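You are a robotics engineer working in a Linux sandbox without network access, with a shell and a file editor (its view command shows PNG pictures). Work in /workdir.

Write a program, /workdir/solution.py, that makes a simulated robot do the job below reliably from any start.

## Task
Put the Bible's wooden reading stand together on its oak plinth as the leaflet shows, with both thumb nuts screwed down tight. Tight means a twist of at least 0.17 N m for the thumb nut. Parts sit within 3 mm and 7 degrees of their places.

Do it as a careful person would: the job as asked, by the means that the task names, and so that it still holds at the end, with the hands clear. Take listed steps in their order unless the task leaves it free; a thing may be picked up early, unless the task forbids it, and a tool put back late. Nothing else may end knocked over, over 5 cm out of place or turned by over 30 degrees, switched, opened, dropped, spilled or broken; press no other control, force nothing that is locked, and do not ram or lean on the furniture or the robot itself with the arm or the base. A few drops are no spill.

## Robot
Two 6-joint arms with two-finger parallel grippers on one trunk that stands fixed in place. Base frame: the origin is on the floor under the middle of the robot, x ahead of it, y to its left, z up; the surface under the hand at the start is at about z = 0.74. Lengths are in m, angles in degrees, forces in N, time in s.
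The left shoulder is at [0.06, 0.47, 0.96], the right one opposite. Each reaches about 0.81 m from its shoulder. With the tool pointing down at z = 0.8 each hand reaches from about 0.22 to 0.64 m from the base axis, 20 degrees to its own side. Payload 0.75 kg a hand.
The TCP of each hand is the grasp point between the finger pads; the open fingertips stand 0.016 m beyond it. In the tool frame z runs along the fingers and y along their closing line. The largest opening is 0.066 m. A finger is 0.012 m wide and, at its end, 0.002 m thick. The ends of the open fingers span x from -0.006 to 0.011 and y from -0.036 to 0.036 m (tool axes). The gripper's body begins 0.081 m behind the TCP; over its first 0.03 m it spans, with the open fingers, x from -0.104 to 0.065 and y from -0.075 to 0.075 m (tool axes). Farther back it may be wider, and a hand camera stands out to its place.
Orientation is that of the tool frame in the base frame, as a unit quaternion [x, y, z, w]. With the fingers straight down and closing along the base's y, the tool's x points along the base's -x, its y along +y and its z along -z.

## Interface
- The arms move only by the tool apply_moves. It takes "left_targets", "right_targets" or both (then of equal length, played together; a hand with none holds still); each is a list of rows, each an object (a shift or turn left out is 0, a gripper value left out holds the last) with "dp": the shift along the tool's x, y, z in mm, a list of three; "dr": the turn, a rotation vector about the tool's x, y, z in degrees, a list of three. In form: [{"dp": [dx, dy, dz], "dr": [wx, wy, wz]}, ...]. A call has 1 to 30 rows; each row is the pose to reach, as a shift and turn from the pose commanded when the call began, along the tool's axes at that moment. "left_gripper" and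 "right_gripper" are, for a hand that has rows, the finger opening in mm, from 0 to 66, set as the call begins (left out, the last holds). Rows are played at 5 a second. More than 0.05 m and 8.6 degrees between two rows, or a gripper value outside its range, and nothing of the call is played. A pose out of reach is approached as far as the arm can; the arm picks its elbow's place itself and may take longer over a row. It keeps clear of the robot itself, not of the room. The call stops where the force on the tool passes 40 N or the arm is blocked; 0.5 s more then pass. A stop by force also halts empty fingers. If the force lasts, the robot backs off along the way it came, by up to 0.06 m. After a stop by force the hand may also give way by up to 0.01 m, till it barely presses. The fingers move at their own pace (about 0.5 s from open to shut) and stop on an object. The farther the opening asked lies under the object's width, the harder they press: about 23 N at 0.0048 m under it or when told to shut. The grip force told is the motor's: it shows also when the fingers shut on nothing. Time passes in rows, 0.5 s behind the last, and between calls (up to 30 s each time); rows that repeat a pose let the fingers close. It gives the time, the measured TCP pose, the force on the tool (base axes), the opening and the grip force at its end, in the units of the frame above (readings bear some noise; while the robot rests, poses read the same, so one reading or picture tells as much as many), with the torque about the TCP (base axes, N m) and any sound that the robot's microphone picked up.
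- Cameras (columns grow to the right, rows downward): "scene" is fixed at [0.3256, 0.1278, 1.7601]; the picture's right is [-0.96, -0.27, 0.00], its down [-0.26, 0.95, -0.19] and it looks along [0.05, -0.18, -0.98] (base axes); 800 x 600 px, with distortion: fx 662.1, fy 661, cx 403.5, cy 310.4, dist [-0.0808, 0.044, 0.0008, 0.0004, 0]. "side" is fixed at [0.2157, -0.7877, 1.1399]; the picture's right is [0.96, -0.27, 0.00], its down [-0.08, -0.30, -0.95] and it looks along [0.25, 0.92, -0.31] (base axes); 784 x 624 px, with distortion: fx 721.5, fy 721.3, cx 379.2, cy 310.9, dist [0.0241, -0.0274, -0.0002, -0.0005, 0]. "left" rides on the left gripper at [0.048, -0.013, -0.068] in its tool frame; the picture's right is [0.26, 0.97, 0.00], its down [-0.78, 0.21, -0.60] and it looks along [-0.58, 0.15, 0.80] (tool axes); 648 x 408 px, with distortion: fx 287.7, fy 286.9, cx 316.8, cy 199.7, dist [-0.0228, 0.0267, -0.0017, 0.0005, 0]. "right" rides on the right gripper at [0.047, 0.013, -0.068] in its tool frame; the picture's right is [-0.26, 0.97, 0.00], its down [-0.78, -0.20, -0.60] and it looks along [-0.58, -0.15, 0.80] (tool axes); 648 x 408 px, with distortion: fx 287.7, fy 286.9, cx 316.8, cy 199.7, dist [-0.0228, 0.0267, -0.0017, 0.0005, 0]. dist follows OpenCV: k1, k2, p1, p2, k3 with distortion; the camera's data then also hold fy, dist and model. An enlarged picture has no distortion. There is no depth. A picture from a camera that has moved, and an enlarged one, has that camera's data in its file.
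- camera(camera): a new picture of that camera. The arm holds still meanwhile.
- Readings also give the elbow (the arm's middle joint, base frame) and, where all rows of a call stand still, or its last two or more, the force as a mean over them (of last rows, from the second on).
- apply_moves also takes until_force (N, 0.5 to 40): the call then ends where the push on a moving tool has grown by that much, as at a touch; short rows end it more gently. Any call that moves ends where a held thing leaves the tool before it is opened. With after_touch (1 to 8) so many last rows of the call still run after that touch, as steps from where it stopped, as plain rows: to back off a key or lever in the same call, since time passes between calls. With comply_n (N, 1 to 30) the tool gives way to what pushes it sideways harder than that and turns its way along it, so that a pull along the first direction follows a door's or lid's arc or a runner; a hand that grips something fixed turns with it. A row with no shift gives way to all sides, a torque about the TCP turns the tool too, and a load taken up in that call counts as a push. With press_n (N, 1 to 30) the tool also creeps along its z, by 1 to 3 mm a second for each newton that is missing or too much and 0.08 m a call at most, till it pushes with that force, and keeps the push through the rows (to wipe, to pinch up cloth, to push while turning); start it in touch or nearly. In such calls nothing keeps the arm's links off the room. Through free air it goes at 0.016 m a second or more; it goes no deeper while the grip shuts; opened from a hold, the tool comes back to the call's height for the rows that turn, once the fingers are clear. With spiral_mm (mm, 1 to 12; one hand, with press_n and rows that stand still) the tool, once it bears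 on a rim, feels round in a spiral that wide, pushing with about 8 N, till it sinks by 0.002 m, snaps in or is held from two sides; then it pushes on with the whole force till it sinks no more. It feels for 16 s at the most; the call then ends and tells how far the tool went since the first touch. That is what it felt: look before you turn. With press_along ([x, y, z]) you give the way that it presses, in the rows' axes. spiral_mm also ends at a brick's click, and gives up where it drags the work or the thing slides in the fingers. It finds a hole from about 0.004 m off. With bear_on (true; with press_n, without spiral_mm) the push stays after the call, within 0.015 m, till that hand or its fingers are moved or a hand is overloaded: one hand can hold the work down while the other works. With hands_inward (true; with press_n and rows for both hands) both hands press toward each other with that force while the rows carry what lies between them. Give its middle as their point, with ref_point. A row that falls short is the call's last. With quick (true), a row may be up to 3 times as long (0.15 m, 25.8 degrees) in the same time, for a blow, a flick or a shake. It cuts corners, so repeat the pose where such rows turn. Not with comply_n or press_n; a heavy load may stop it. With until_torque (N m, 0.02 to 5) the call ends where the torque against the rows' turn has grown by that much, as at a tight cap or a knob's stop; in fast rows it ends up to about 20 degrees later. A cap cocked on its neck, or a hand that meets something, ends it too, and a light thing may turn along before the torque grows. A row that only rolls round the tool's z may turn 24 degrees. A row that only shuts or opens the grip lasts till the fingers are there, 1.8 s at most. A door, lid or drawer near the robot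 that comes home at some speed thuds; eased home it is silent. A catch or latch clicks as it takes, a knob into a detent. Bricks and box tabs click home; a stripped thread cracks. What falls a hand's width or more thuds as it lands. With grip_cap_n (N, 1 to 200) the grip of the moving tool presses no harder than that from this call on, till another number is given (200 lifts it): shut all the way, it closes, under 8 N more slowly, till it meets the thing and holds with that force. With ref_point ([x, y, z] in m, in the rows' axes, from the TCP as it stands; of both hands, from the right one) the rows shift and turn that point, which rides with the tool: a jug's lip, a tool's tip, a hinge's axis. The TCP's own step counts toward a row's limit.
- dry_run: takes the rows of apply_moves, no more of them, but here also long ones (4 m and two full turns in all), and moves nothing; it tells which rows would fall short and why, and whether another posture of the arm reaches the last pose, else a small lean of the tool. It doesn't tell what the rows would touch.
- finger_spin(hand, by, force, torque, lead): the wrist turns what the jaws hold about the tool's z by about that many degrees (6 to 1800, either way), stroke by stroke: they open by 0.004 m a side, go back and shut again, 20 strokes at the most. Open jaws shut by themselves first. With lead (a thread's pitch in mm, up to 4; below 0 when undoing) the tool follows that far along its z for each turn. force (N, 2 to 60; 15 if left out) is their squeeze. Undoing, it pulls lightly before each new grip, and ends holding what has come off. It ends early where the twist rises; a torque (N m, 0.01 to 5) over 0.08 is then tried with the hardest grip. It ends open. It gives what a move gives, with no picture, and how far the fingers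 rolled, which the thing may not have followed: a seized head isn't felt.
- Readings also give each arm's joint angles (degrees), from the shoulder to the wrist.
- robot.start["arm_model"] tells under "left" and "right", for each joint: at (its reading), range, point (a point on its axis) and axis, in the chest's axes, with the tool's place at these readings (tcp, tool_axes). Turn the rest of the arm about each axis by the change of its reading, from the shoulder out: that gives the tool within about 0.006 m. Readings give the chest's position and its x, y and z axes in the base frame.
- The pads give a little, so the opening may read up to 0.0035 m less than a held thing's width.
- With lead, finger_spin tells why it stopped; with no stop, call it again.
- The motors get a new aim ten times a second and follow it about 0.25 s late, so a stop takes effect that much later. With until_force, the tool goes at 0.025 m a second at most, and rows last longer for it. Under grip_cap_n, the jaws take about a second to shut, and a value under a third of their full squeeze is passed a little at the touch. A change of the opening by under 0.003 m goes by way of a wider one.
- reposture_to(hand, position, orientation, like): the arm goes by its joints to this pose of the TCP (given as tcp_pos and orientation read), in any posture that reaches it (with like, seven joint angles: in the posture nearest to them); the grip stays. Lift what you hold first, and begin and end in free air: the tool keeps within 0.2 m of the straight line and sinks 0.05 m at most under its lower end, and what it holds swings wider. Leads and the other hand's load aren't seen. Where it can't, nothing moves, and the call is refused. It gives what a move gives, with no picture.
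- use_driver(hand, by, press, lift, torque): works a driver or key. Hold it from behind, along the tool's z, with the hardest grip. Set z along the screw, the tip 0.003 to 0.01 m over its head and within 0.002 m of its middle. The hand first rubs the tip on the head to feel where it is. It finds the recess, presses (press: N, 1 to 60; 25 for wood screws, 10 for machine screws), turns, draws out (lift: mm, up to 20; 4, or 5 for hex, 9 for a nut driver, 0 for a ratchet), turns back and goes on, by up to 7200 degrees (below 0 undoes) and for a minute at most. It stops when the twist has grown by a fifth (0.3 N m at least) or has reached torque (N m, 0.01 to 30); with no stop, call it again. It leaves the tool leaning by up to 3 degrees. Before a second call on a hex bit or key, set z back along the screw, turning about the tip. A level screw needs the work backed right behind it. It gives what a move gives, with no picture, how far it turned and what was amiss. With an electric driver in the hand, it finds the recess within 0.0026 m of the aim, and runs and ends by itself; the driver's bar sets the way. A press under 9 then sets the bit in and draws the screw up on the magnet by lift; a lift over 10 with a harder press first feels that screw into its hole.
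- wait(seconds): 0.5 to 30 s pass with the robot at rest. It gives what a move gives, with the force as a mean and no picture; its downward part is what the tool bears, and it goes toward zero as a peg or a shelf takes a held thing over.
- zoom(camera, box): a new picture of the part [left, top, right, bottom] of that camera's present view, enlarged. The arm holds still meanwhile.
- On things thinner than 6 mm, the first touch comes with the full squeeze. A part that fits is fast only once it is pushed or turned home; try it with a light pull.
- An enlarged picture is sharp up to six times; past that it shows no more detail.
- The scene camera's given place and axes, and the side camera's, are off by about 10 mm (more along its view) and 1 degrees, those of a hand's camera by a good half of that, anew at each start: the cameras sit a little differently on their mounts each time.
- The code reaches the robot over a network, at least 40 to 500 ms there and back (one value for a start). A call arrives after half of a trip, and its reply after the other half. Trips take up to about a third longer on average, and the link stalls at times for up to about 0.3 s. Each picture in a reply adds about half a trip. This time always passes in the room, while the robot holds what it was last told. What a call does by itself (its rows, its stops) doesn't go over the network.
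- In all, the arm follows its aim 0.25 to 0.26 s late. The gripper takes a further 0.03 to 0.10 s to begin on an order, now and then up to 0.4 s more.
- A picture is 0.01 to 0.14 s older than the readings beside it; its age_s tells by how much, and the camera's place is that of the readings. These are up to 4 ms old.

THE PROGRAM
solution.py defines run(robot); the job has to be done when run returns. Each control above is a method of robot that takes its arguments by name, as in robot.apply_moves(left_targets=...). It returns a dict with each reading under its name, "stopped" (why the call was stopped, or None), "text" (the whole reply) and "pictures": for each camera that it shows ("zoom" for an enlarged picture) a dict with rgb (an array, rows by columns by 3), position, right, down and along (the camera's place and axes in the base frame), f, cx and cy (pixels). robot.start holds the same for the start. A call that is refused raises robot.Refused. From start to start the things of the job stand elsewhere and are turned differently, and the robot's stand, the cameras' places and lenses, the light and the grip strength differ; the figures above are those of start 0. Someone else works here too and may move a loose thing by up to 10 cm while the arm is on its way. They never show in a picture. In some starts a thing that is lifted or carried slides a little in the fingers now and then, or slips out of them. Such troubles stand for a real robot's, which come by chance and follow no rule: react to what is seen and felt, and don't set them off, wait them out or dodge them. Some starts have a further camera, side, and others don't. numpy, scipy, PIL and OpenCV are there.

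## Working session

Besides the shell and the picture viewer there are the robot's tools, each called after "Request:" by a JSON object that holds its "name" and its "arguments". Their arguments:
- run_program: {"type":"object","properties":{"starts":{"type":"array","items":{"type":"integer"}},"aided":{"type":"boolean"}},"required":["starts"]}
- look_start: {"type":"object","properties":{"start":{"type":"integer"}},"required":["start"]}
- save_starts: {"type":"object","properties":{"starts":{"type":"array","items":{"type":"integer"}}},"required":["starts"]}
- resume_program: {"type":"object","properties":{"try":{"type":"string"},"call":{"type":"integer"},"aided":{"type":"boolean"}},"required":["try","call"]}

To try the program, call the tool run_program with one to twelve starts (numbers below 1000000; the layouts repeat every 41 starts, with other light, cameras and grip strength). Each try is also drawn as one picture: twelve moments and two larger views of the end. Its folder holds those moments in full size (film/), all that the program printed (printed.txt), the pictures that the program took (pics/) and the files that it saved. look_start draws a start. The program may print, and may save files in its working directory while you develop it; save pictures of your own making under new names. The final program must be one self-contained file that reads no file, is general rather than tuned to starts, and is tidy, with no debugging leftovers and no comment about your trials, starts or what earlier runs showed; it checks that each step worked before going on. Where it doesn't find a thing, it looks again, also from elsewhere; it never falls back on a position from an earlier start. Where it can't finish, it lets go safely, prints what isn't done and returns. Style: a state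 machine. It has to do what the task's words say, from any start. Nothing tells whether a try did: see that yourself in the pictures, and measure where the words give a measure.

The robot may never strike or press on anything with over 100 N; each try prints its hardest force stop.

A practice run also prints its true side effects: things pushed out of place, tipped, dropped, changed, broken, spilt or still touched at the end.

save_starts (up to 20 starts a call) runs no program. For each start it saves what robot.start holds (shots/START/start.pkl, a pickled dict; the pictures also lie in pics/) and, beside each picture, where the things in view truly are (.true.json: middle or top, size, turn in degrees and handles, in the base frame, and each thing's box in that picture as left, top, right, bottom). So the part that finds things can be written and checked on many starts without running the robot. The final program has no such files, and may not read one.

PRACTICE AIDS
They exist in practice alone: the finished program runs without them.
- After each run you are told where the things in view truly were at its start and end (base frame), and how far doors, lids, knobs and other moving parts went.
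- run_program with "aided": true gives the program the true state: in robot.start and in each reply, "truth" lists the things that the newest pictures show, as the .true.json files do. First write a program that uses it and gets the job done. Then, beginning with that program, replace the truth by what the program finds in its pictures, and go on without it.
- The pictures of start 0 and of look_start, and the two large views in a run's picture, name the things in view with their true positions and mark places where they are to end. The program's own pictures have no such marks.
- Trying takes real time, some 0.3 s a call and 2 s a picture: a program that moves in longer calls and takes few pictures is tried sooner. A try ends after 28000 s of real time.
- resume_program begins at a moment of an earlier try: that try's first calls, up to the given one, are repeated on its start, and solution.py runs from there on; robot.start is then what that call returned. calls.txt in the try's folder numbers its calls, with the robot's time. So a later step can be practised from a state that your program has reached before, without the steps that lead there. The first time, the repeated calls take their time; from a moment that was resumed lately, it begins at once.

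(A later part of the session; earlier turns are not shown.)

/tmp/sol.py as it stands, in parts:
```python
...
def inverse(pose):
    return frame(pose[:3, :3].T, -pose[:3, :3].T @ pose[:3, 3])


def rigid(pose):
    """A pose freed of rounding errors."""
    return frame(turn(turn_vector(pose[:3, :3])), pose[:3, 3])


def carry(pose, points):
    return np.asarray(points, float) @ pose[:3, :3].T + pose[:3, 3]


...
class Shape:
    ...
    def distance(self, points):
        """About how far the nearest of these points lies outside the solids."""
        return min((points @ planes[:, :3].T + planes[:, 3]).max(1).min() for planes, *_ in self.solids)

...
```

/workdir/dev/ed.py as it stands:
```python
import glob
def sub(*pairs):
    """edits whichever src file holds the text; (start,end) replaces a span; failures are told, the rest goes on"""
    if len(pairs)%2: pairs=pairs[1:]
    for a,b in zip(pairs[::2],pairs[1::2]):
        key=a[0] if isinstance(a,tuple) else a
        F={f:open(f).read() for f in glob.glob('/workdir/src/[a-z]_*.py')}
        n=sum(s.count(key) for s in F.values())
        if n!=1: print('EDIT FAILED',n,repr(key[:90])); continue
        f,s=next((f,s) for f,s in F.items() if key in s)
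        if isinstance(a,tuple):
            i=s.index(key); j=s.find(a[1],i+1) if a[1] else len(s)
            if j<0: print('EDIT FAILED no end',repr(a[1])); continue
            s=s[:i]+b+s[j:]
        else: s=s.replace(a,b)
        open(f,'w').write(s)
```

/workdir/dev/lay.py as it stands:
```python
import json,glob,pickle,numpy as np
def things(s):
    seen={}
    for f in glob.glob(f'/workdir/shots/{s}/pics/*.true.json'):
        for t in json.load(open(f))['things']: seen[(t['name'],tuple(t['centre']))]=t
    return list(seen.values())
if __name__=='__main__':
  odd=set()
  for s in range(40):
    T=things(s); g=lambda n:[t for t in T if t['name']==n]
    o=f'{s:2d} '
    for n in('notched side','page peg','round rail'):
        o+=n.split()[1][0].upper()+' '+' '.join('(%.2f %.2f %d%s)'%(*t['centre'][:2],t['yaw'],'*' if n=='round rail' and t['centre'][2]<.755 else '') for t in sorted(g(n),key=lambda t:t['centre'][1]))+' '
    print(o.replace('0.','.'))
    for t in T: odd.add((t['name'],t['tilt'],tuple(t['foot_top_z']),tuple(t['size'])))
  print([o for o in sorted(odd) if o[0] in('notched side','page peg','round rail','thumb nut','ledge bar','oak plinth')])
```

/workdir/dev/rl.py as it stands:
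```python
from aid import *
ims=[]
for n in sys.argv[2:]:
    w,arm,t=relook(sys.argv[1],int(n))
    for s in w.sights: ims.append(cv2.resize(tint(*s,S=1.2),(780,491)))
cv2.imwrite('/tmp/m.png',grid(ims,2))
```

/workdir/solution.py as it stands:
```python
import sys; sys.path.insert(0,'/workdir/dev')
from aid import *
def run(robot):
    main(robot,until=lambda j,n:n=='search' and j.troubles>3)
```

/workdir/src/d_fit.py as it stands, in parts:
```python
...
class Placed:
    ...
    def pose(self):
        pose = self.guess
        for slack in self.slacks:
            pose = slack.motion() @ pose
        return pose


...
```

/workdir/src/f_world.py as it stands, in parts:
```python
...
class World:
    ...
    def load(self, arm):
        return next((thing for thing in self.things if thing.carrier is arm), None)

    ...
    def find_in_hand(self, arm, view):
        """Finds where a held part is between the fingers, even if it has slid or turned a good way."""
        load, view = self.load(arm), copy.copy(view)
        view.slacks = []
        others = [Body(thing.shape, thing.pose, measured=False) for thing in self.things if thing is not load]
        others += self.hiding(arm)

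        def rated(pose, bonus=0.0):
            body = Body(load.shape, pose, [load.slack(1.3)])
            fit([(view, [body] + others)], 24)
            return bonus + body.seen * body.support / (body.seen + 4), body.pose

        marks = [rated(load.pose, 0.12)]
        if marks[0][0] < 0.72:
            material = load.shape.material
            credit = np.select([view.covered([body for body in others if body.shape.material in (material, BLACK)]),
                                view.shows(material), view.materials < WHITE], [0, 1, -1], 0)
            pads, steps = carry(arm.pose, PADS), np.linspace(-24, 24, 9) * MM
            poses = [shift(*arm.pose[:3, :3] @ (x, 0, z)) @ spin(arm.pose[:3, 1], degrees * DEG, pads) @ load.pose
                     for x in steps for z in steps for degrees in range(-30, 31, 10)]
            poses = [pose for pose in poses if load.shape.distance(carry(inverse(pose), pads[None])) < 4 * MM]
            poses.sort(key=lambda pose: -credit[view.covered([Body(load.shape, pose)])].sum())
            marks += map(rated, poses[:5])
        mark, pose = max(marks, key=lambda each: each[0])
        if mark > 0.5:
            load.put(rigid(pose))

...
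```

View /tmp/m.png

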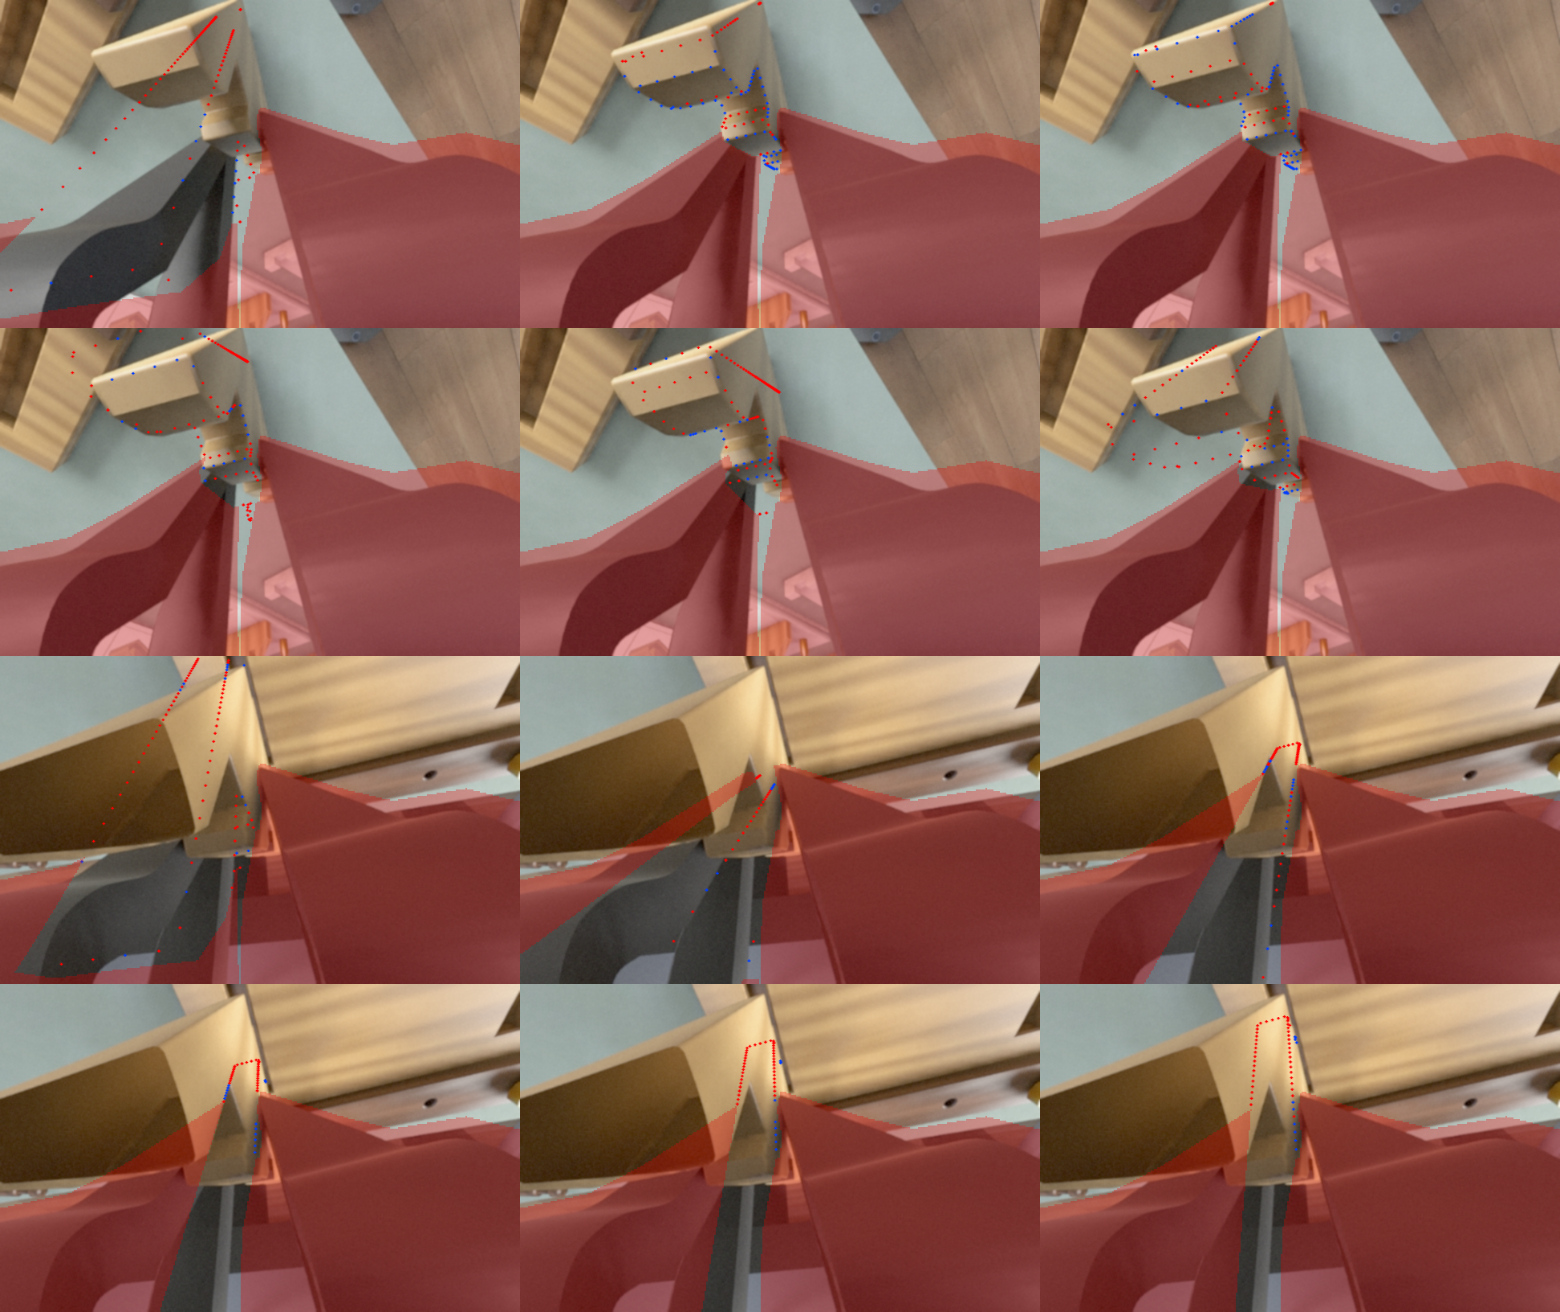

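```bash
cd /workdir/dev; cat > /tmp/e.py <<'E'
from ed import sub
sub('''        if mark > 0.5:
            load.put(rigid(pose))''','''        if mark > 0.42:
            load.put(rigid(pose))''',
'''            poses = [pose for pose in poses if load.shape.distance(carry(inverse(pose), pads[None])) < 4 * MM]
''','''            poses = [pose for pose in poses if load.shape.distance(carry(inverse(pose), [pads])) < 4 * MM
                     and load.shape.distance(carry(inverse(pose), [view.pose[:3, 3]])) > 12 * MM]
''')
E
./py /tmp/e.py; ./py rl.py 032_start35 448 507 | cut -c1-200; (time ./py t13.py 0 3 5 11 14 21 32 35) 2>&1 | cut -c1-220; cat > build.sh <<'E'
#!/bin/bash
cat /workdir/src/[a-z]_*.py > /workdir/solution.py; python3 -m py_compile /workdir/solution.py && wc -l /workdir/solution.py
E
chmod +x build.sh; ./build.sh
```

```text
  L448 r ok 1.6s PL104:0.66/1.0(-1 5 0) si49:0.54/0.6(-1 7 -0) le8:0.69/0.5(-3 5 -0) HOLD p[  0.6  12.6 104.1] r[-125.49 -127.58    0.35]
  L507 r ok 3.0s PL184:0.80/1.0(-1 3 0) si30:0.13/0.9(4 5 -6) le209:0.61/0.8(-2 3 1) nu55:0.92/0.8(-2 3 0) ra129:0.85/0.7(-1 3 0) nu25:0.10/0.2(-1 4 0) HOLD p[ 0.3 17.  86.2] r[123.4  122.63 -10.17]
0 12s    ledge r[-3 0 10 t0 c0.0] lay[ 0.4  -0.48] SLIDE[ 0.41 -0.22] ledge:r nut:r nut:r side:lr side:lr rail:lr rail:r rail:r peg:l peg:lr
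3 14s ledge:r_ rail:r_ nut:r_    nut r[-3 0 12 t0 c0.0] lay[ 0.32 -0.06] SLIDE[ 0.42 -0.23] ledge:r nut:r nut:r side:lr side:lr rail:r rail:r rail:r peg:l peg:lr
5 16s ledge:r_ rail:r_ nut:r_    nut r[-3 0 12 t0 c0.2] lay[ 0.39 -0.54] SLIDE[ 0.38 -0.2 ] ledge:r nut:r nut:r side:lr side:lr rail:r rail:lr rail:lr peg:lr peg:lr
11 54s (make_way: ledge:r_    nut r[-3 0 12 t0 c0.0] lay[ 0.44 -0.51] (make_way 13s) SLIDE[ 0.45 -0.24] ledge:r nut:l_ nut:r nut:r side:lr side:lr rail:lr rail:lr rail:lr peg:lr peg:lr
14 13s ledge:r_ nut:r_    rail r[0 0 2 t0 c0.9] lay[ 0.28 -0.22] SLIDE[ 0.43 -0.25] ledge:r nut:r nut:r side:r side:lr rail:r rail:r rail:r peg:lr peg:lr
21 10s ledge:r_ nut:r_ rail:r_    nut r[-3 0 12 t0 c0.3] lay[ 0.44 -0.44] SLIDE[ 0.42 -0.25] ledge:r nut:r nut:r side:lr side:rl rail:r rail:r rail:lr peg:lr peg:lr
32 8s ledge:r_    nut r[-3 0 12 t0 c0.0] lay[ 0.42 -0.51] SLIDE[ 0.39 -0.18] ledge:r nut:r nut:r side:lr side:lr rail:lr rail:lr rail:lr peg:l peg:lr
35 12s rail:r_ ledge:r_    rail r[0 0 2 t0 c0.5] lay[ 0.39 -0.51] SLIDE[ 0.42 -0.23] ledge:r nut:l_ nut:r nut:l_ nut:r side:lr side:lr rail:r rail:r rail:lr peg:l peg:lr

real	2m25.283s
user	2m28.493s
sys	0m0.340s
2297 /workdir/solution.py
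```

Request:
{"name": "run_program", "arguments": {"starts": [35,3]}}

```text
start 35: the program ran to its end; ended at 2130 s after 1316 calls; force stops 0; side effects: none; picture: runs/033_start35/film.png
truly, at the start (base frame, m): oak plinth middle [0.565, -0.06, 0.762], turned -90.0 degrees; notched side middle [0.591, 0.19, 0.816], turned -90.0 degrees; page peg middle [0.562, 0.255, 0.775], turned -90.0 degrees; notched side middle [0.591, 0.13, 0.816], turned -90.0 degrees; page peg middle [0.618, 0.255, 0.775], turned -90.0 degrees; round rail middle [0.337, 0.269, 0.748], turned 72.0 degrees; round rail middle [0.455, -0.092, 0.748], turned -90.0 degrees; round rail middle [0.365, -0.094, 0.748], turned 82.0 degrees; ledge bar middle [0.425, -0.06, 0.747], turned -88.0 degrees; thumb nut middle [0.367, 0.095, 0.747], turned 98.0 degrees; thumb nut middle [0.301, 0.12, 0.747], turned 172.0 degrees; rail cradle middle [0.42, 0.195, 0.75], turned -90.0 degrees; bronze altar middle [0.353, 0.409, 0.758], turned -97.0 degrees; wash basin middle [0.427, 0.409, 0.757], turned -90.0 degrees; basin rest middle [0.427, 0.409, 0.747], turned -90.0 degrees; pillar middle [0.504, 0.409, 0.786], turned -90.0 degrees
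truly, at the end (base frame, m): oak plinth middle [0.416, -0.224, 0.762], turned -92.0 degrees; notched side middle [0.433, -0.31, 0.817], turned -92.0 degrees; page peg middle [0.361, -0.18, 0.79], turned 146.0 degrees; notched side middle [0.44, -0.14, 0.817], turned -92.0 degrees; page peg middle [0.357, -0.264, 0.79], turned 18.0 degrees; round rail middle [0.475, -0.227, 0.863], turned 88.0 degrees; round rail middle [0.408, -0.225, 0.795], turned -92.0 degrees; round rail middle [0.441, -0.225, 0.829], turned -92.0 degrees; ledge bar middle [0.359, -0.221, 0.766], turned 88.0 degrees; thumb nut middle [0.362, -0.12, 0.78], turned 14.0 degrees; thumb nut middle [0.354, -0.324, 0.78], turned -10.0 degrees; lampstand middle [0.39, 0.54, 0.767], turned -84.0 degrees; bread table middle [0.39, 0.61, 0.758], turned -94.0 degrees; basin foot middle [0.39, 0.475, 0.754], turned -90.0 degrees; bronze altar middle [0.353, 0.409, 0.758], turned -97.0 degrees; wash basin middle [0.427, 0.409, 0.757], turned -90.0 degrees
The thumb nut is tight at 0.37 N m.
Trouble: the left camera does not show the thumb nut where it should be
The thumb nut is tight at 0.32 N m.
Trouble: the round rail does not go into its place
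The reading stand is together.

start 3: the program ran to its end; ended at 1243 s after 813 calls; force stops 0; side effects: none; picture: runs/033_start3/film.png
truly, at the start (base frame, m): oak plinth middle [0.602, -0.185, 0.762], turned -86.0 degrees; notched side middle [0.582, 0.092, 0.816], turned -99.0 degrees; page peg middle [0.563, 0.161, 0.775], turned -99.0 degrees; notched side middle [0.573, 0.033, 0.816], turned -99.0 degrees; page peg middle [0.619, 0.152, 0.775], turned -99.0 degrees; round rail middle [0.357, 0.066, 0.76], turned -82.0 degrees; round rail middle [0.405, 0.072, 0.76], turned -82.0 degrees; round rail middle [0.333, -0.073, 0.748], turned -69.0 degrees; ledge bar middle [0.424, -0.21, 0.747], turned -81.0 degrees; thumb nut middle [0.313, -0.094, 0.747], turned -108.0 degrees; thumb nut middle [0.327, -0.176, 0.747], turned 117.0 degrees; bread table middle [0.39, 0.51, 0.758], turned -94.0 degrees; lampstand middle [0.39, 0.44, 0.767], turned -84.0 degrees; tabernacle base middle [0.545, 0.537, 0.749], turned -90.0 degrees; basin foot middle [0.39, 0.375, 0.754], turned -90.0 degrees; rail cradle middle [0.405, 0.072, 0.75], turned -82.0 degrees
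truly, at the end (base frame, m): oak plinth middle [0.448, -0.278, 0.762], turned -89.0 degrees; notched side middle [0.47, -0.363, 0.817], turned -89.0 degrees; page peg middle [0.39, -0.236, 0.79], turned 46.0 degrees; notched side middle [0.467, -0.192, 0.817], turned -89.0 degrees; page peg middle [0.392, -0.32, 0.79], turned 46.0 degrees; round rail middle [0.507, -0.279, 0.868], turned 92.0 degrees; round rail middle [0.474, -0.278, 0.829], turned -89.0 degrees; round rail middle [0.44, -0.278, 0.795], turned -89.0 degrees; ledge bar middle [0.391, -0.278, 0.766], turned -89.0 degrees; thumb nut middle [0.392, -0.38, 0.78], turned -145.0 degrees; thumb nut middle [0.388, -0.177, 0.78], turned 29.0 degrees; bread table middle [0.39, 0.51, 0.758], turned -94.0 degrees; lampstand middle [0.39, 0.44, 0.767], turned -84.0 degrees; basin foot middle [0.39, 0.375, 0.754], turned -90.0 degrees; tabernacle base middle [0.545, 0.537, 0.749], turned -90.0 degrees; bronze altar middle [0.353, 0.309, 0.758], turned -97.0 degrees
The thumb nut is tight at 0.45 N m.
The thumb nut is tight at 0.31 N m.
Trouble: the round rail does not go into its place
Trouble: the round rail does not go into its place
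The reading stand is together.
```

```bash
cd /workdir/runs/033_start3; ls; ls film | head -20; wc -l calls.txt; sed -n 500,520p calls.txt | cut -c1-200; ls pics | grep png | tail -75 | tr '\n' ' '
```

```text
calls.txt
film
film.png
pics
printed.txt
solution.py
00_0s.png
01_46s.png
02_94s.png
03_149s.png
04_213s.png
05_340s.png
06_466s.png
07_675s.png
08_812s.png
09_999s.png
10_1117s.png
11_1243s.png
813 calls.txt
500 741.5 s apply_moves
501 741.6 s camera
502 743.1 s apply_moves
503 744.1 s apply_moves
504 745.1 s apply_moves
505 746.1 s apply_moves
506 747.2 s apply_moves
507 748.4 s apply_moves
508 750.4 s apply_moves
509 750.5 s camera
510 751.7 s apply_moves
511 758.0 s apply_moves
512 760.2 s apply_moves
513 761.2 s apply_moves
514 761.3 s camera
515 761.4 s zoom
516 764.0 s apply_moves
517 764.2 s camera
518 764.3 s zoom
519 766.5 s apply_moves
520 767.5 s apply_moves
566_right.png 567_zoom.png 581_right.png 582_zoom.png 594_right.png 595_zoom.png 608_right.png 609_zoom.png 623_right.png 624_zoom.png 635_right.png 636_scene.png 637_zoom.png 638_zoom.png 639_zoom.png 643_right.png 644_zoom.png 646_right.png 647_zoom.png 661_right.png 662_zoom.png 674_right.png 677_right.png 678_zoom.png 687_right.png 690_right.png 691_zoom.png 699_right.png 702_right.png 703_zoom.png 711_right.png 715_right.png 716_scene.png 717_zoom.png 718_zoom.png 719_zoom.png 723_right.png 724_zoom.png 726_right.png 727_zoom.png 736_right.png 739_right.png 740_zoom.png 753_right.png 756_right.png 757_zoom.png 766_right.png 770_right.png 771_zoom.png 775_left.png 777_left.png 783_left.png 786_left.png 788_right.png 790_right.png 801_right.png 805_right.png 807_right.png 814_right.png 818_right.png 819_zoom.png 823_left.png 825_left.png 832_left.png 835_left.png 837_right.png 839_right.png 849_right.png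 852_right.png 854_right.png 861_right.png 865_right.png 866_zoom.png 870_scene.png 871_zoom.png 
```

View /workdir/runs/033_start3/film.png

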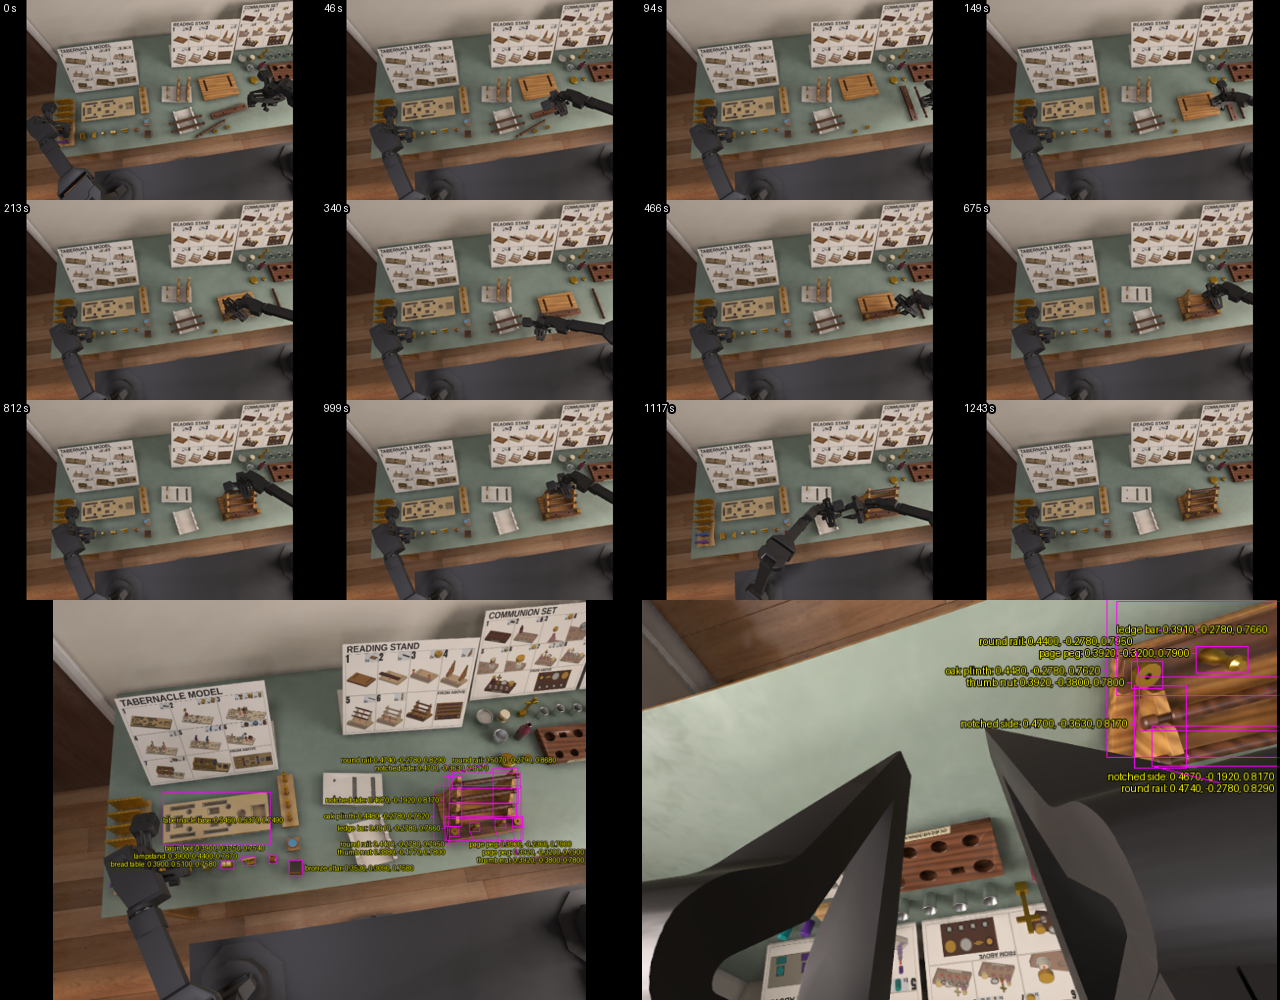

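```bash
cd /workdir; ls; ls runs | tail -8; wc -l dev/src/* 2>/dev/null || wc -l src/*; ls dev
```

```text
__pycache__
dev
dump.py
pics
runs
shots
solution.py
src
start0
030_start0
031_start0
032_start0
032_start2
032_start35
032_start37
033_start3
033_start35
   106 src/a_geom.py
   116 src/b_shape.py
   265 src/c_parts.py
   313 src/d_fit.py
   207 src/e_arm.py
   245 src/f_world.py
   231 src/g_find.py
   276 src/h_plan.py
   251 src/i_moves.py
   287 src/j_job.py
  2297 total
__pycache__
aid.py
aid_old.py
batch.py
build.sh
ck.py
ed.py
exp1.py
exp2.py
exp3.py
exp4.py
exp5.py
exp6.py
exp7.py
exp8.py
exp9.py
go.sh
kin0.py
lay.py
lg.sh
lib.py
m.py
mot0.py
pfit.py
plot.py
py
rep.py
rl.py
shapes.py
t1.py
t10.py
t11.py
t12.py
t13.py
t14.py
t2.py
t3.py
t4.py
t5.py
t6.py
t7.py
t8.py
t9.py
```

```bash
cd /workdir; cat src/a_geom.py src/b_shape.py src/c_parts.py
```

```text
import copy
import functools
import itertools
from collections import namedtuple

import cv2
import numpy as np
from scipy.spatial import ConvexHull
from scipy.spatial.transform import Rotation

MM = 0.001
DEG = np.pi / 180
EX, EY, EZ = np.eye(3)
TABLE = 0.74


# ---------------------------------------------------------------- geometry

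def frame(rotation=None, place=(0, 0, 0)):
    pose = np.eye(4)
    if rotation is not None:
        pose[:3, :3] = rotation
    pose[:3, 3] = place
    return pose


def shift(x=0.0, y=0.0, z=0.0):
    return frame(None, (x, y, z))


def turn(vector):
    return Rotation.from_rotvec(vector).as_matrix()


def turn_vector(rotation):
    return Rotation.from_matrix(rotation).as_rotvec()


def spin(axis, angle, about=(0, 0, 0)):
    """The motion that turns by an angle round an axis through a point."""
    rotation = turn(np.asarray(axis, float) * angle)
    return frame(rotation, about - rotation @ about)


def inverse(pose):
    return frame(pose[:3, :3].T, -pose[:3, :3].T @ pose[:3, 3])


def rigid(pose):
    """A pose freed of rounding errors."""
    return frame(turn(turn_vector(pose[:3, :3])), pose[:3, 3])


def carry(pose, points):
    return np.asarray(points, float) @ pose[:3, :3].T + pose[:3, 3]


def unit(vectors):
    vectors = np.asarray(vectors, float)
    return vectors / (np.linalg.norm(vectors, axis=-1, keepdims=True) + 1e-12)


def length(vector):
    return float(np.linalg.norm(vector))


def wrap(angle, period=2 * np.pi):
    return (angle + period / 2) % period - period / 2


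def heading(vector):
    return float(np.arctan2(vector[1], vector[0]))


def flat_pose(x, y, z, yaw):
    return frame(turn(EZ * yaw), (x, y, z))


def between(a, b, share):
    rotation = a[:3, :3] @ turn(share * turn_vector(a[:3, :3].T @ b[:3, :3]))
    return frame(rotation, a[:3, 3] + share * (b[:3, 3] - a[:3, 3]))


def apart(a, b):
    """Distance and angle between two poses."""
    return length(a[:3, 3] - b[:3, 3]), length(turn_vector(a[:3, :3].T @ b[:3, :3]))


def difference(a, b):
    """The shift and the turn, along the base's axes, that lead from pose b to pose a."""
    return np.r_[a[:3, 3] - b[:3, 3], turn_vector(a[:3, :3] @ b[:3, :3].T)]


def raised(pose, height):
    return shift(z=height) @ pose


def backed(pose, distance):
    """A tool pose drawn back along the fingers."""
    return pose @ shift(z=-distance)


def across(axis):
    """Two unit vectors at right angles to an axis and to each other."""
    first = unit(np.cross(axis, EX if abs(axis[0]) < 0.8 else EY))
    return first, np.cross(axis, first)


# ------------------------------------------------------------------ shapes

MAT, OAK, WALNUT, BRASS, WHITE, BLACK = range(6)
# Each material as (log red/green, log green/blue, log brightness).
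COLOURS = np.array([(-0.14, 0.03, 0.0), (0.28, 0.45, 0.0), (0.33, 0.2, -0.55),
                    (0.2, 0.95, 0.0), (0.0, 0.0, 0.35), (-0.02, -0.03, -0.95)])


class Shape:
    """A thing as convex solids, which hide what is behind, and as edges. Built in mm."""

    def __init__(self, material):
        self.material = material
        self.solids, self.cones = [], []
        self.points, self.tangents, self.pits = (np.zeros((0, 3)) for _ in range(3))

    def solid(self, corners, material=None):
        corners = np.asarray(corners, float) * MM
        planes = np.unique(ConvexHull(corners).equations.round(7), axis=0)
        middle = corners.mean(0)
        radius = np.linalg.norm(corners - middle, axis=1).max()
        self.solids.append((planes, middle, radius, material or self.material, corners))

    def edge(self, points, tangents, pits):
        self.points = np.vstack([self.points, points * MM])
        self.tangents = np.vstack([self.tangents, np.broadcast_to(tangents, points.shape)])
        self.pits = np.vstack([self.pits, np.broadcast_to(pits, points.shape)])

    def line(self, a, b, pit=(0, 0, 0), spacing=2.5):
        """A straight edge; pit points to its darker side where it is the rim of a hollow."""
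        a, b = np.array(a, float), np.array(b, float)
        count = max(1, round(length(b - a) / spacing))
        self.edge(a + np.outer((np.arange(count) + 0.5) / count, b - a), unit(b - a), pit)

    def ring(self, centre, axis, radius, pit=False):
        u, v = across(axis)
        angles = np.linspace(0, 2 * np.pi, max(16, round(radius * 3)), endpoint=False)
        out = np.outer(np.cos(angles), u) + np.outer(np.sin(angles), v)
        self.edge(centre + radius * out, np.cross(axis, out), -out * pit)

    def box(self, low, high):
        (x0, y0, z0), (x1, y1, z1) = low, high
        outline = [(x0, y0), (x1, y0), (x1, y1), (x0, y1)]
        self.solid([(x, y, z) for x, y in outline for z in (z0, z1)])
        for a, b in zip(outline, outline[1:] + outline[:1]):
            self.line((*a, z0), (*b, z0))
            self.line((*a, z1), (*b, z1))
            self.line((*a, z0), (*a, z1))

    def plate(self, outline, half):
        """The edges of a (y, z) outline drawn out along x."""
        for a, b in zip(outline, outline[1:] + outline[:1]):
            self.line((-half, *a), (-half, *b))
            self.line((half, *a), (half, *b))
            self.line((-half, *a), (half, *a))

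    def slot(self, x, y, z, half_x, half_y):
        outline = [(-half_x, -half_y), (half_x, -half_y), (half_x, half_y), (-half_x, half_y)]
        for a, b in zip(outline, outline[1:] + outline[:1]):
            inward = -unit((a[0] + b[0], a[1] + b[1], 0))
            self.line((x + a[0], y + a[1], z), (x + b[0], y + b[1], z), inward)

    def turned(self, foot, axis, profile, material=None, rings=()):
        """A round body from (place along the axis, radius) pairs."""
        u, v = across(axis)
        angles = np.arange(16) * np.pi / 8
        out = np.outer(np.cos(angles), u) + np.outer(np.sin(angles), v)
        for (s0, r0), (s1, r1) in zip(profile, profile[1:]):
            a, b = foot + axis * s0, foot + axis * s1
            if s1 > s0:
                self.solid(np.vstack([a + r0 * out, b + r1 * out]), material)
                self.cones.append((a * MM, b * MM, r0 * MM, r1 * MM))
        for s, radius in profile:
            if s in rings:
                self.ring(foot + axis * s, axis, radius)

    @functools.cache
    def skin(self, spacing=2 * MM):
        """Points all over the faces of the solids."""
        points = []
        for *_, corners in self.solids:
            for face in corners[ConvexHull(corners).simplices]:
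                sides = np.linalg.norm(np.roll(face, 1, axis=0) - np.roll(face, 2, axis=0), axis=1)
                apex, a, b = np.roll(face, -sides.argmin(), axis=0)
                base = np.linspace(a, b, 2 + int(sides.min() / spacing))
                points.append(np.linspace(base, apex, 2 + int(sides.max() / spacing)).reshape(-1, 3))
        points = np.vstack(points)
        kept = np.unique(np.round(points / (0.7 * spacing)), axis=0, return_index=True)[1]
        return np.vstack([points[kept]] + [solid[-1] for solid in self.solids if len(solid[-1]) <= 12])

    def distance(self, points):
        """About how far the nearest of these points lies outside the solids."""
        return min((points @ planes[:, :3].T + planes[:, 3]).max(1).min() for planes, *_ in self.solids)

    def edges(self, eye):
        """Points, tangents and pit sides of all edges, with the outlines seen from eye."""
        points, tangents = [self.points], [self.tangents]
        for a, b, r0, r1 in self.cones:
            height, axis = length(b - a), unit(b - a)
            level = (eye - a) @ axis
            out = eye - a - level * axis
            cosine = (r0 + (r1 - r0) * level / height) / (length(out) + 1e-9)
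            if abs(cosine) > 0.95:
                continue
            count = max(1, round(height / min(3 * MM, max(1.2 * MM, height / 20))))
            shares = (np.arange(count) + 0.5) / count
            for sign in (1, -1):
                way = cosine * unit(out) + sign * np.sqrt(1 - cosine ** 2) * np.cross(axis, unit(out))
                start, end = a + r0 * way, b + r1 * way
                points.append(start + np.outer(shares, end - start))
                tangents.append(np.tile(unit(end - start), (count, 1)))
        points = np.vstack(points)
        pits = np.vstack([self.pits, np.zeros((len(points) - len(self.pits), 3))])
        return points, np.vstack(tangents), pits


STUDS = [(-102, -58), (102, -58)]
SLOTS = [(-85, 20), (85, 20)]
NOTCHES = [(-29, 42.3), (5, 76.3), (39, 110.3)]
PEG_HOLES = [-42, 42]
ORIGIN = np.zeros(3)


def plinth_shape():
    shape = Shape(OAK)
    shape.box((-120, -80, 0), (120, 80, 19))
    for x, y in SLOTS:
        shape.slot(x, y, 19, 7.0, 40.8)
    for x, y in STUDS:
        shape.turned(np.array([x, y, 0]), EZ, [(19, 2.8), (42, 2.8), (44, 1.8)], BRASS, rings=(44,))
    return shape


def ledge_shape():
    shape = Shape(WALNUT)
    shape.box((-120, -19, 0), (120, 19, 14))
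    for x, _ in STUDS:
        shape.ring(np.array([x, 0, 14]), EZ, 4.5, pit=True)
    for x in PEG_HOLES:
        shape.ring(np.array([x, 0, 14]), EZ, 5.0, pit=True)
    return shape


def nut_shape():
    shape = Shape(BRASS)
    shape.turned(ORIGIN, EZ, [(0, 7.5), (4, 7.5), (4, 12.2), (15, 12.2)], rings=(0, 4, 15))
    for z in (0, 15):
        shape.ring(z * EZ, EZ, 3.0, pit=True)
    return shape


def side_shape():
    shape = Shape(OAK)

    def piece(outline):
        shape.solid([(x, y, z) for x in (-6, 6) for y, z in outline])

    tooth = [(-55, 12), (-55, 33.5)]
    outline = [(40, 12), (40, 0), (-40, 0), (-40, 12)] + tooth
    piece([(y, z) for y in (-40, 40) for z in (0, 13)])
    for y, z in NOTCHES:
        front, back = [(y - 8, z + 9), (y - 5.7, z + 7)], [(y + 5.7, z + 19.5), (y + 8, z + 25)]
        piece(tooth + front + [(y - 5.7, 12)])
        piece([(y - 7, 12), (y - 7, z), (55, z), (55, 12)])
        outline += front + [(y - 5.7, z), (y + 5.7, z)] + back
        tooth = [(y + 5.7, 12)] + back
    horn = [(52, 140), (55, 140), (55, 12)]
    piece(tooth + horn)
    shape.plate(outline + horn, 6)
    return shape


def rail_shape():
    shape = Shape(WALNUT)
    end = [(77, 8), (79, 5), (91.5, 5), (93.5, 8), (104, 8), (106, 6.5)]
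    shape.turned(ORIGIN, EX, [(-s, r) for s, r in end[::-1]] + end, rings=(-106, -93.5, -77, 77, 93.5, 106))
    return shape


def peg_shape():
    shape = Shape(BRASS)
    profile = [(0, 3), (2, 3.9), (12, 3.9), (12, 6.4), (29, 6.4), (34, 4), (45, 4), (49.5, 6.4), (53, 6.4), (58, 3.3)]
    shape.turned(ORIGIN, EZ, profile, rings=(0, 12, 58))
    return shape


def block_shape():
    shape = Shape(WHITE)
    shape.box((-95, -55, 0), (95, 55, 18))
    return shape


def cradle_shape():
    shape = Shape(WHITE)
    shape.box((-60, -72, 0), (60, 72, 4))
    for low, high in ((-60, -48), (48, 60)):
        shape.solid([(x, y, z) for x in (low, high) for y in (-72, 72) for z in (0, 12)])
        for start, end in ((-72, -57), (-39, -9), (9, 39), (57, 72)):
            shape.box((low, start, 4), (high, end, 21))
    return shape


def finger_shape(opening):
    """Both fingers in the tool frame, at an opening in m."""
    return fingers_apart(round(opening / MM * 2) / 2)


@functools.cache
def fingers_apart(millimetres):
    shape = Shape(BLACK)
    for sign in (1, -1):
        def at(x, y, z):
            return x, sign * (y + millimetres / 2), z
        tip = [at(x, y, 16) for x in (8.5, -1.3) for y in (0, 1.6)]
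        root = [at(x, y, -24) for x in (16.5, -15.5) for y in (3.8, 19.1)]
        shape.solid(tip + root)
        shape.solid(root + [at(x, y, z) for x, z in ((20, -35), (-23, -47)) for y in (4, 23)])
        shape.solid([at(x, y, z) for x, z in ((20, -35), (27, -44), (31, -56), (28, -80), (-35, -80), (-23, -47))
                     for y in (5, 25)])
        for a, b in ((tip[0], tip[2]), (tip[0], tip[1]), (tip[1], root[1]), (tip[2], root[2])):
            shape.line(a, b, spacing=1.5 if b in tip else 3)
    return shape


def palm_shape():
    """The gripper's body, camera, housing and wrist in the tool frame."""
    shape = Shape(BLACK)
    for xs, ys, zs in (((-30, 30), (-75, 75), (-110, -78)), ((30, 66), (-26, 26), (-104, -74)),
                       ((-116, -30), (-26, 26), (-142, -81)), ((-30, 30), (-30, 30), (-230, -110))):
        shape.solid([(x, y, z) for x in xs for y in ys for z in zs])
    return shape


def link_shape():
    shape = Shape(BLACK)
    shape.turned(ORIGIN, EZ, [(-45, 45), (345, 45)])
    return shape


def nominal_mount(side):
    """The hand camera's pose in the tool frame; side is 1 for the left hand, -1 for the right."""
    axes = np.array([(0.2559 * side, 0.9667, 0), (-0.7757, 0.2053 * side, -0.5967), (-0.5769, 0.1529 * side, 0.8025)])
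    return rigid(frame(axes.T, (0.0475, -0.0127 * side, -0.0675)))


PLINTH, LEDGE, NUT, SIDE, RAIL, PEG = (
    plinth_shape(), ledge_shape(), nut_shape(), side_shape(), rail_shape(), peg_shape())
BLOCK, CRADLE, PALM, LINK = block_shape(), cradle_shape(), palm_shape(), link_shape()


# ------------------------------------------------------------------ grasps

class Grasp:
    """A pose of the tool in a part's frame, given by where the fingertips' middle goes (mm)."""

    def __init__(self, tips, approach, closing, width, cost, room=9, off_axis=3.5):
        rotation = np.array([np.cross(closing, approach), closing, approach]).T
        self.pose = frame(rotation, (np.asarray(tips, float) - rotation @ (off_axis, 0, 16)) * MM)
        self.width, self.cost = width * MM, cost
        self.opening = min(width + 2 * room, 66) * MM

    def moved_to(self, pose):
        grasp = copy.copy(self)
        grasp.pose, grasp.cost = pose, 0.0
        return grasp

    def narrowed(self):
        grasp = copy.copy(self)
        grasp.opening = min(self.opening, self.width + 8 * MM)
        return grasp


def leaning(degrees, way):
    """The direction that leans from straight down towards a level one."""
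    return np.sin(degrees * DEG) * way - np.cos(degrees * DEG) * EZ


def plinth_grasps():
    return [Grasp((end * 105.7, y, 10), leaning(tilt, EY), sign * EX, 28.7, abs(tilt) / 20 + abs(y) / 40, room=3.5)
            for end in (1, -1) for y in (-2, 20, 42) for tilt in range(-48, 49, 12) for sign in (1, -1)]


def ledge_grasps(places=(0, -20, 20), height=2.8):
    return [Grasp((x, 0, height + abs(tilt) / 12), leaning(tilt, EX), EY, 38, abs(tilt) / 15 + abs(x) / 15, off_axis=0)
            for x in places for tilt in range(-45, 46, 15)]


def nut_grasps():
    upright = [Grasp((0, 0, 4.5), -EZ, EY, 24, 0, off_axis=0)]
    slanted = [Grasp(9.5 * EZ + 4 * leaning(tilt, EX), leaning(tilt, EX), EY, 24, 1 + min(abs(tilt), 180 - abs(tilt)) / 20)
               for tilt in (-135, -155, 180, 155, 135, -90, 90, -45, -25, 25, 45)]
    return upright + slanted


def side_grasps():
    spots = [(-38, 30), (-15, 32), (-13, 52), (-10, 66), (15, 35), (15, 55), (22, 74), (22, 90), (42, 50), (42, 75), (44, 98)]
    grasps = []
    for sign in (1, -1):
        for y, z in spots:
            for tilt in range(-180, 180, 12):
                way = leaning(tilt, EY)
                cost = np.hypot(y - 10, (z - 60) / 2) / 25 + min(abs(tilt), 60) / 60
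                grasps.append(Grasp((0, y, z) + 8 * way, way, sign * EX, 12, cost, room=10))
        for face in (1, -1):
            for tilt in range(-40, 41, 20):
                way = face * np.cos(tilt * DEG) * EX + np.sin(tilt * DEG) * EZ
                tips = (face * (3.5 - abs(tilt) / 14), 32.85, 88 + tilt / 10)
                grasps.append(Grasp(tips, way, sign * EY, 44.3, 4 + abs(tilt) / 20, room=3))
    kept, lens = [], nominal_mount(1)[:3, 3] * (1, 0, 1)
    for grasp in grasps:
        points = carry(inverse(grasp.pose), SIDE.skin(6 * MM))
        view = np.linalg.norm(points - lens, axis=1).min()
        grasp.cost += max(0, 45 * MM - view) / (20 * MM)
        if PALM.distance(points) > 7 * MM and view > 25 * MM:
            kept.append(grasp)
    return kept


def rail_grasps(places=(0, -30, 30, -65, 65), depths=(9, 5.5)):
    return [Grasp((x, 0, abs(tilt) / 12 - depth), leaning(tilt, EX), EY, 16,
                  (9 - depth) / 7 + abs(tilt) / 20 + abs(x) / 20, room=8)
            for x in places for tilt in range(-45, 46, 15) for depth in depths]


def peg_grasps():
    body = [Grasp(height * EZ + depth * leaning(tilt, EX), leaning(tilt, EX), EY, 12.8,
                  cost + abs(abs(tilt) - 30) / 40 + (tilt < 0), room=8)
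            for tilt in (0, 20, 35, 48, 58, 75, 90, 110, 130, -20, -35, -48, -58, -75, -90, -110, -130)
            for height, depth, cost in ((22.5, 6, 0), (21, 3.5, 1))]
    head = [Grasp(51.5 * EZ + 5 * leaning(tilt, EX), leaning(tilt, EX), EY, 12.8, 2.5 + abs(tilt) / 60 + (tilt < 0) / 2, room=8)
            for tilt in (0, 20, 35, 48, 60, 90, -20, -35, -48, -60, -90)]
    return body + head


def turns(axis, count):
    return [spin(axis, 2 * np.pi * k / count) for k in range(count)]


def lying(axis, degrees, height):
    return shift(z=height * MM) @ spin(axis, degrees * DEG)


class Kind:
    """A kind of thing: its grasps, the turns that leave it alike, and the ways it can rest."""

    def __init__(self, name, shape, grasps=(), alike=(np.eye(4),), rests=(np.eye(4),), entry=0,
                 seen_from_above=False, seats=(), spare_grasps=()):
        self.name, self.shape, self.grasps, self.alike, self.rests = name, shape, grasps, alike, rests
        self.cramped_grasps = [grasp.narrowed() for grasp in (*grasps, *spare_grasps)]
        self.seats = seats  # the kinds that it holds ready, and where
        self.entry = entry * MM  # how far above its place it first meets its counterpart
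        self.seen_from_above = seen_from_above  # whether it shows past the hand that holds it


plinth_kind = Kind("plinth", PLINTH, plinth_grasps())
ledge_kind = Kind("ledge bar", LEDGE, ledge_grasps(), turns(EZ, 2), entry=25, seen_from_above=True,
                  spare_grasps=ledge_grasps((0, -30, 30, -55, 55, -75, 75, -95, 95), 5))
nut_kind = Kind("thumb nut", NUT, nut_grasps(), turns(EZ, 12), entry=4.5,
                rests=[np.eye(4), lying(EX, 180, 15)] + [lying(EX, way, 12) @ shift(z=-0.009) for way in (90, -90)])
side_kind = Kind("notched side", SIDE, side_grasps(), entry=12, seen_from_above=True,
                 rests=[lying(EY, way, 6) @ shift(z=-0.06) for way in (90, -90)] + [np.eye(4)])
rail_kind = Kind("round rail", RAIL, rail_grasps(), [a @ b for a in turns(EX, 24) for b in turns(EZ, 2)],
                 [lying(EX, 0, 8)], entry=20, seen_from_above=True,
                 spare_grasps=rail_grasps((0, -30, 30, -65, 65), [3]) + rail_grasps((-99, 99), (5.5, 3)))
peg_kind = Kind("page peg", PEG, peg_grasps(), turns(EZ, 24), [lying(EY, 90, 6.4) @ shift(z=-0.029)], entry=12)
block_kind = Kind("parts block", BLOCK, seats=[(side_kind, shift(x * MM, 0, 6 * MM)) for x in (65, 5)]
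                  + [(peg_kind, shift(-60 * MM, y * MM, 6 * MM)) for y in (28, -28)])
cradle_kind = Kind("rail cradle", CRADLE, seats=[(rail_kind, shift(0, y * MM, 20 * MM)) for y in (-48, 0, 48)])

HOLDERS = (plinth_kind, block_kind, cradle_kind)
NEEDED = {plinth_kind: 1, ledge_kind: 1, nut_kind: 2, side_kind: 2, rail_kind: 3, peg_kind: 2}
# The leaflet's steps: what goes where on the plinth.
STEPS = ([(ledge_kind, shift(0, STUDS[0][1] * MM, 19 * MM))]
         + [(nut_kind, shift(x * MM, y * MM, 33 * MM)) for x, y in STUDS]
         + [(side_kind, shift(x * MM, y * MM, 7 * MM)) for x, y in SLOTS]
         + [(rail_kind, shift(0, (SLOTS[0][1] + y) * MM, (z + 12.5) * MM)) for y, z in NOTCHES]
         + [(peg_kind, shift(x * MM, STUDS[0][1] * MM, 21 * MM)) for x in PEG_HOLES])
NUT_TRAVEL = 6.5 * MM
plinth_kind.seats = STEPS + [(kind, raised(seat, NUT_TRAVEL)) for kind, seat in STEPS if kind is nut_kind]
```

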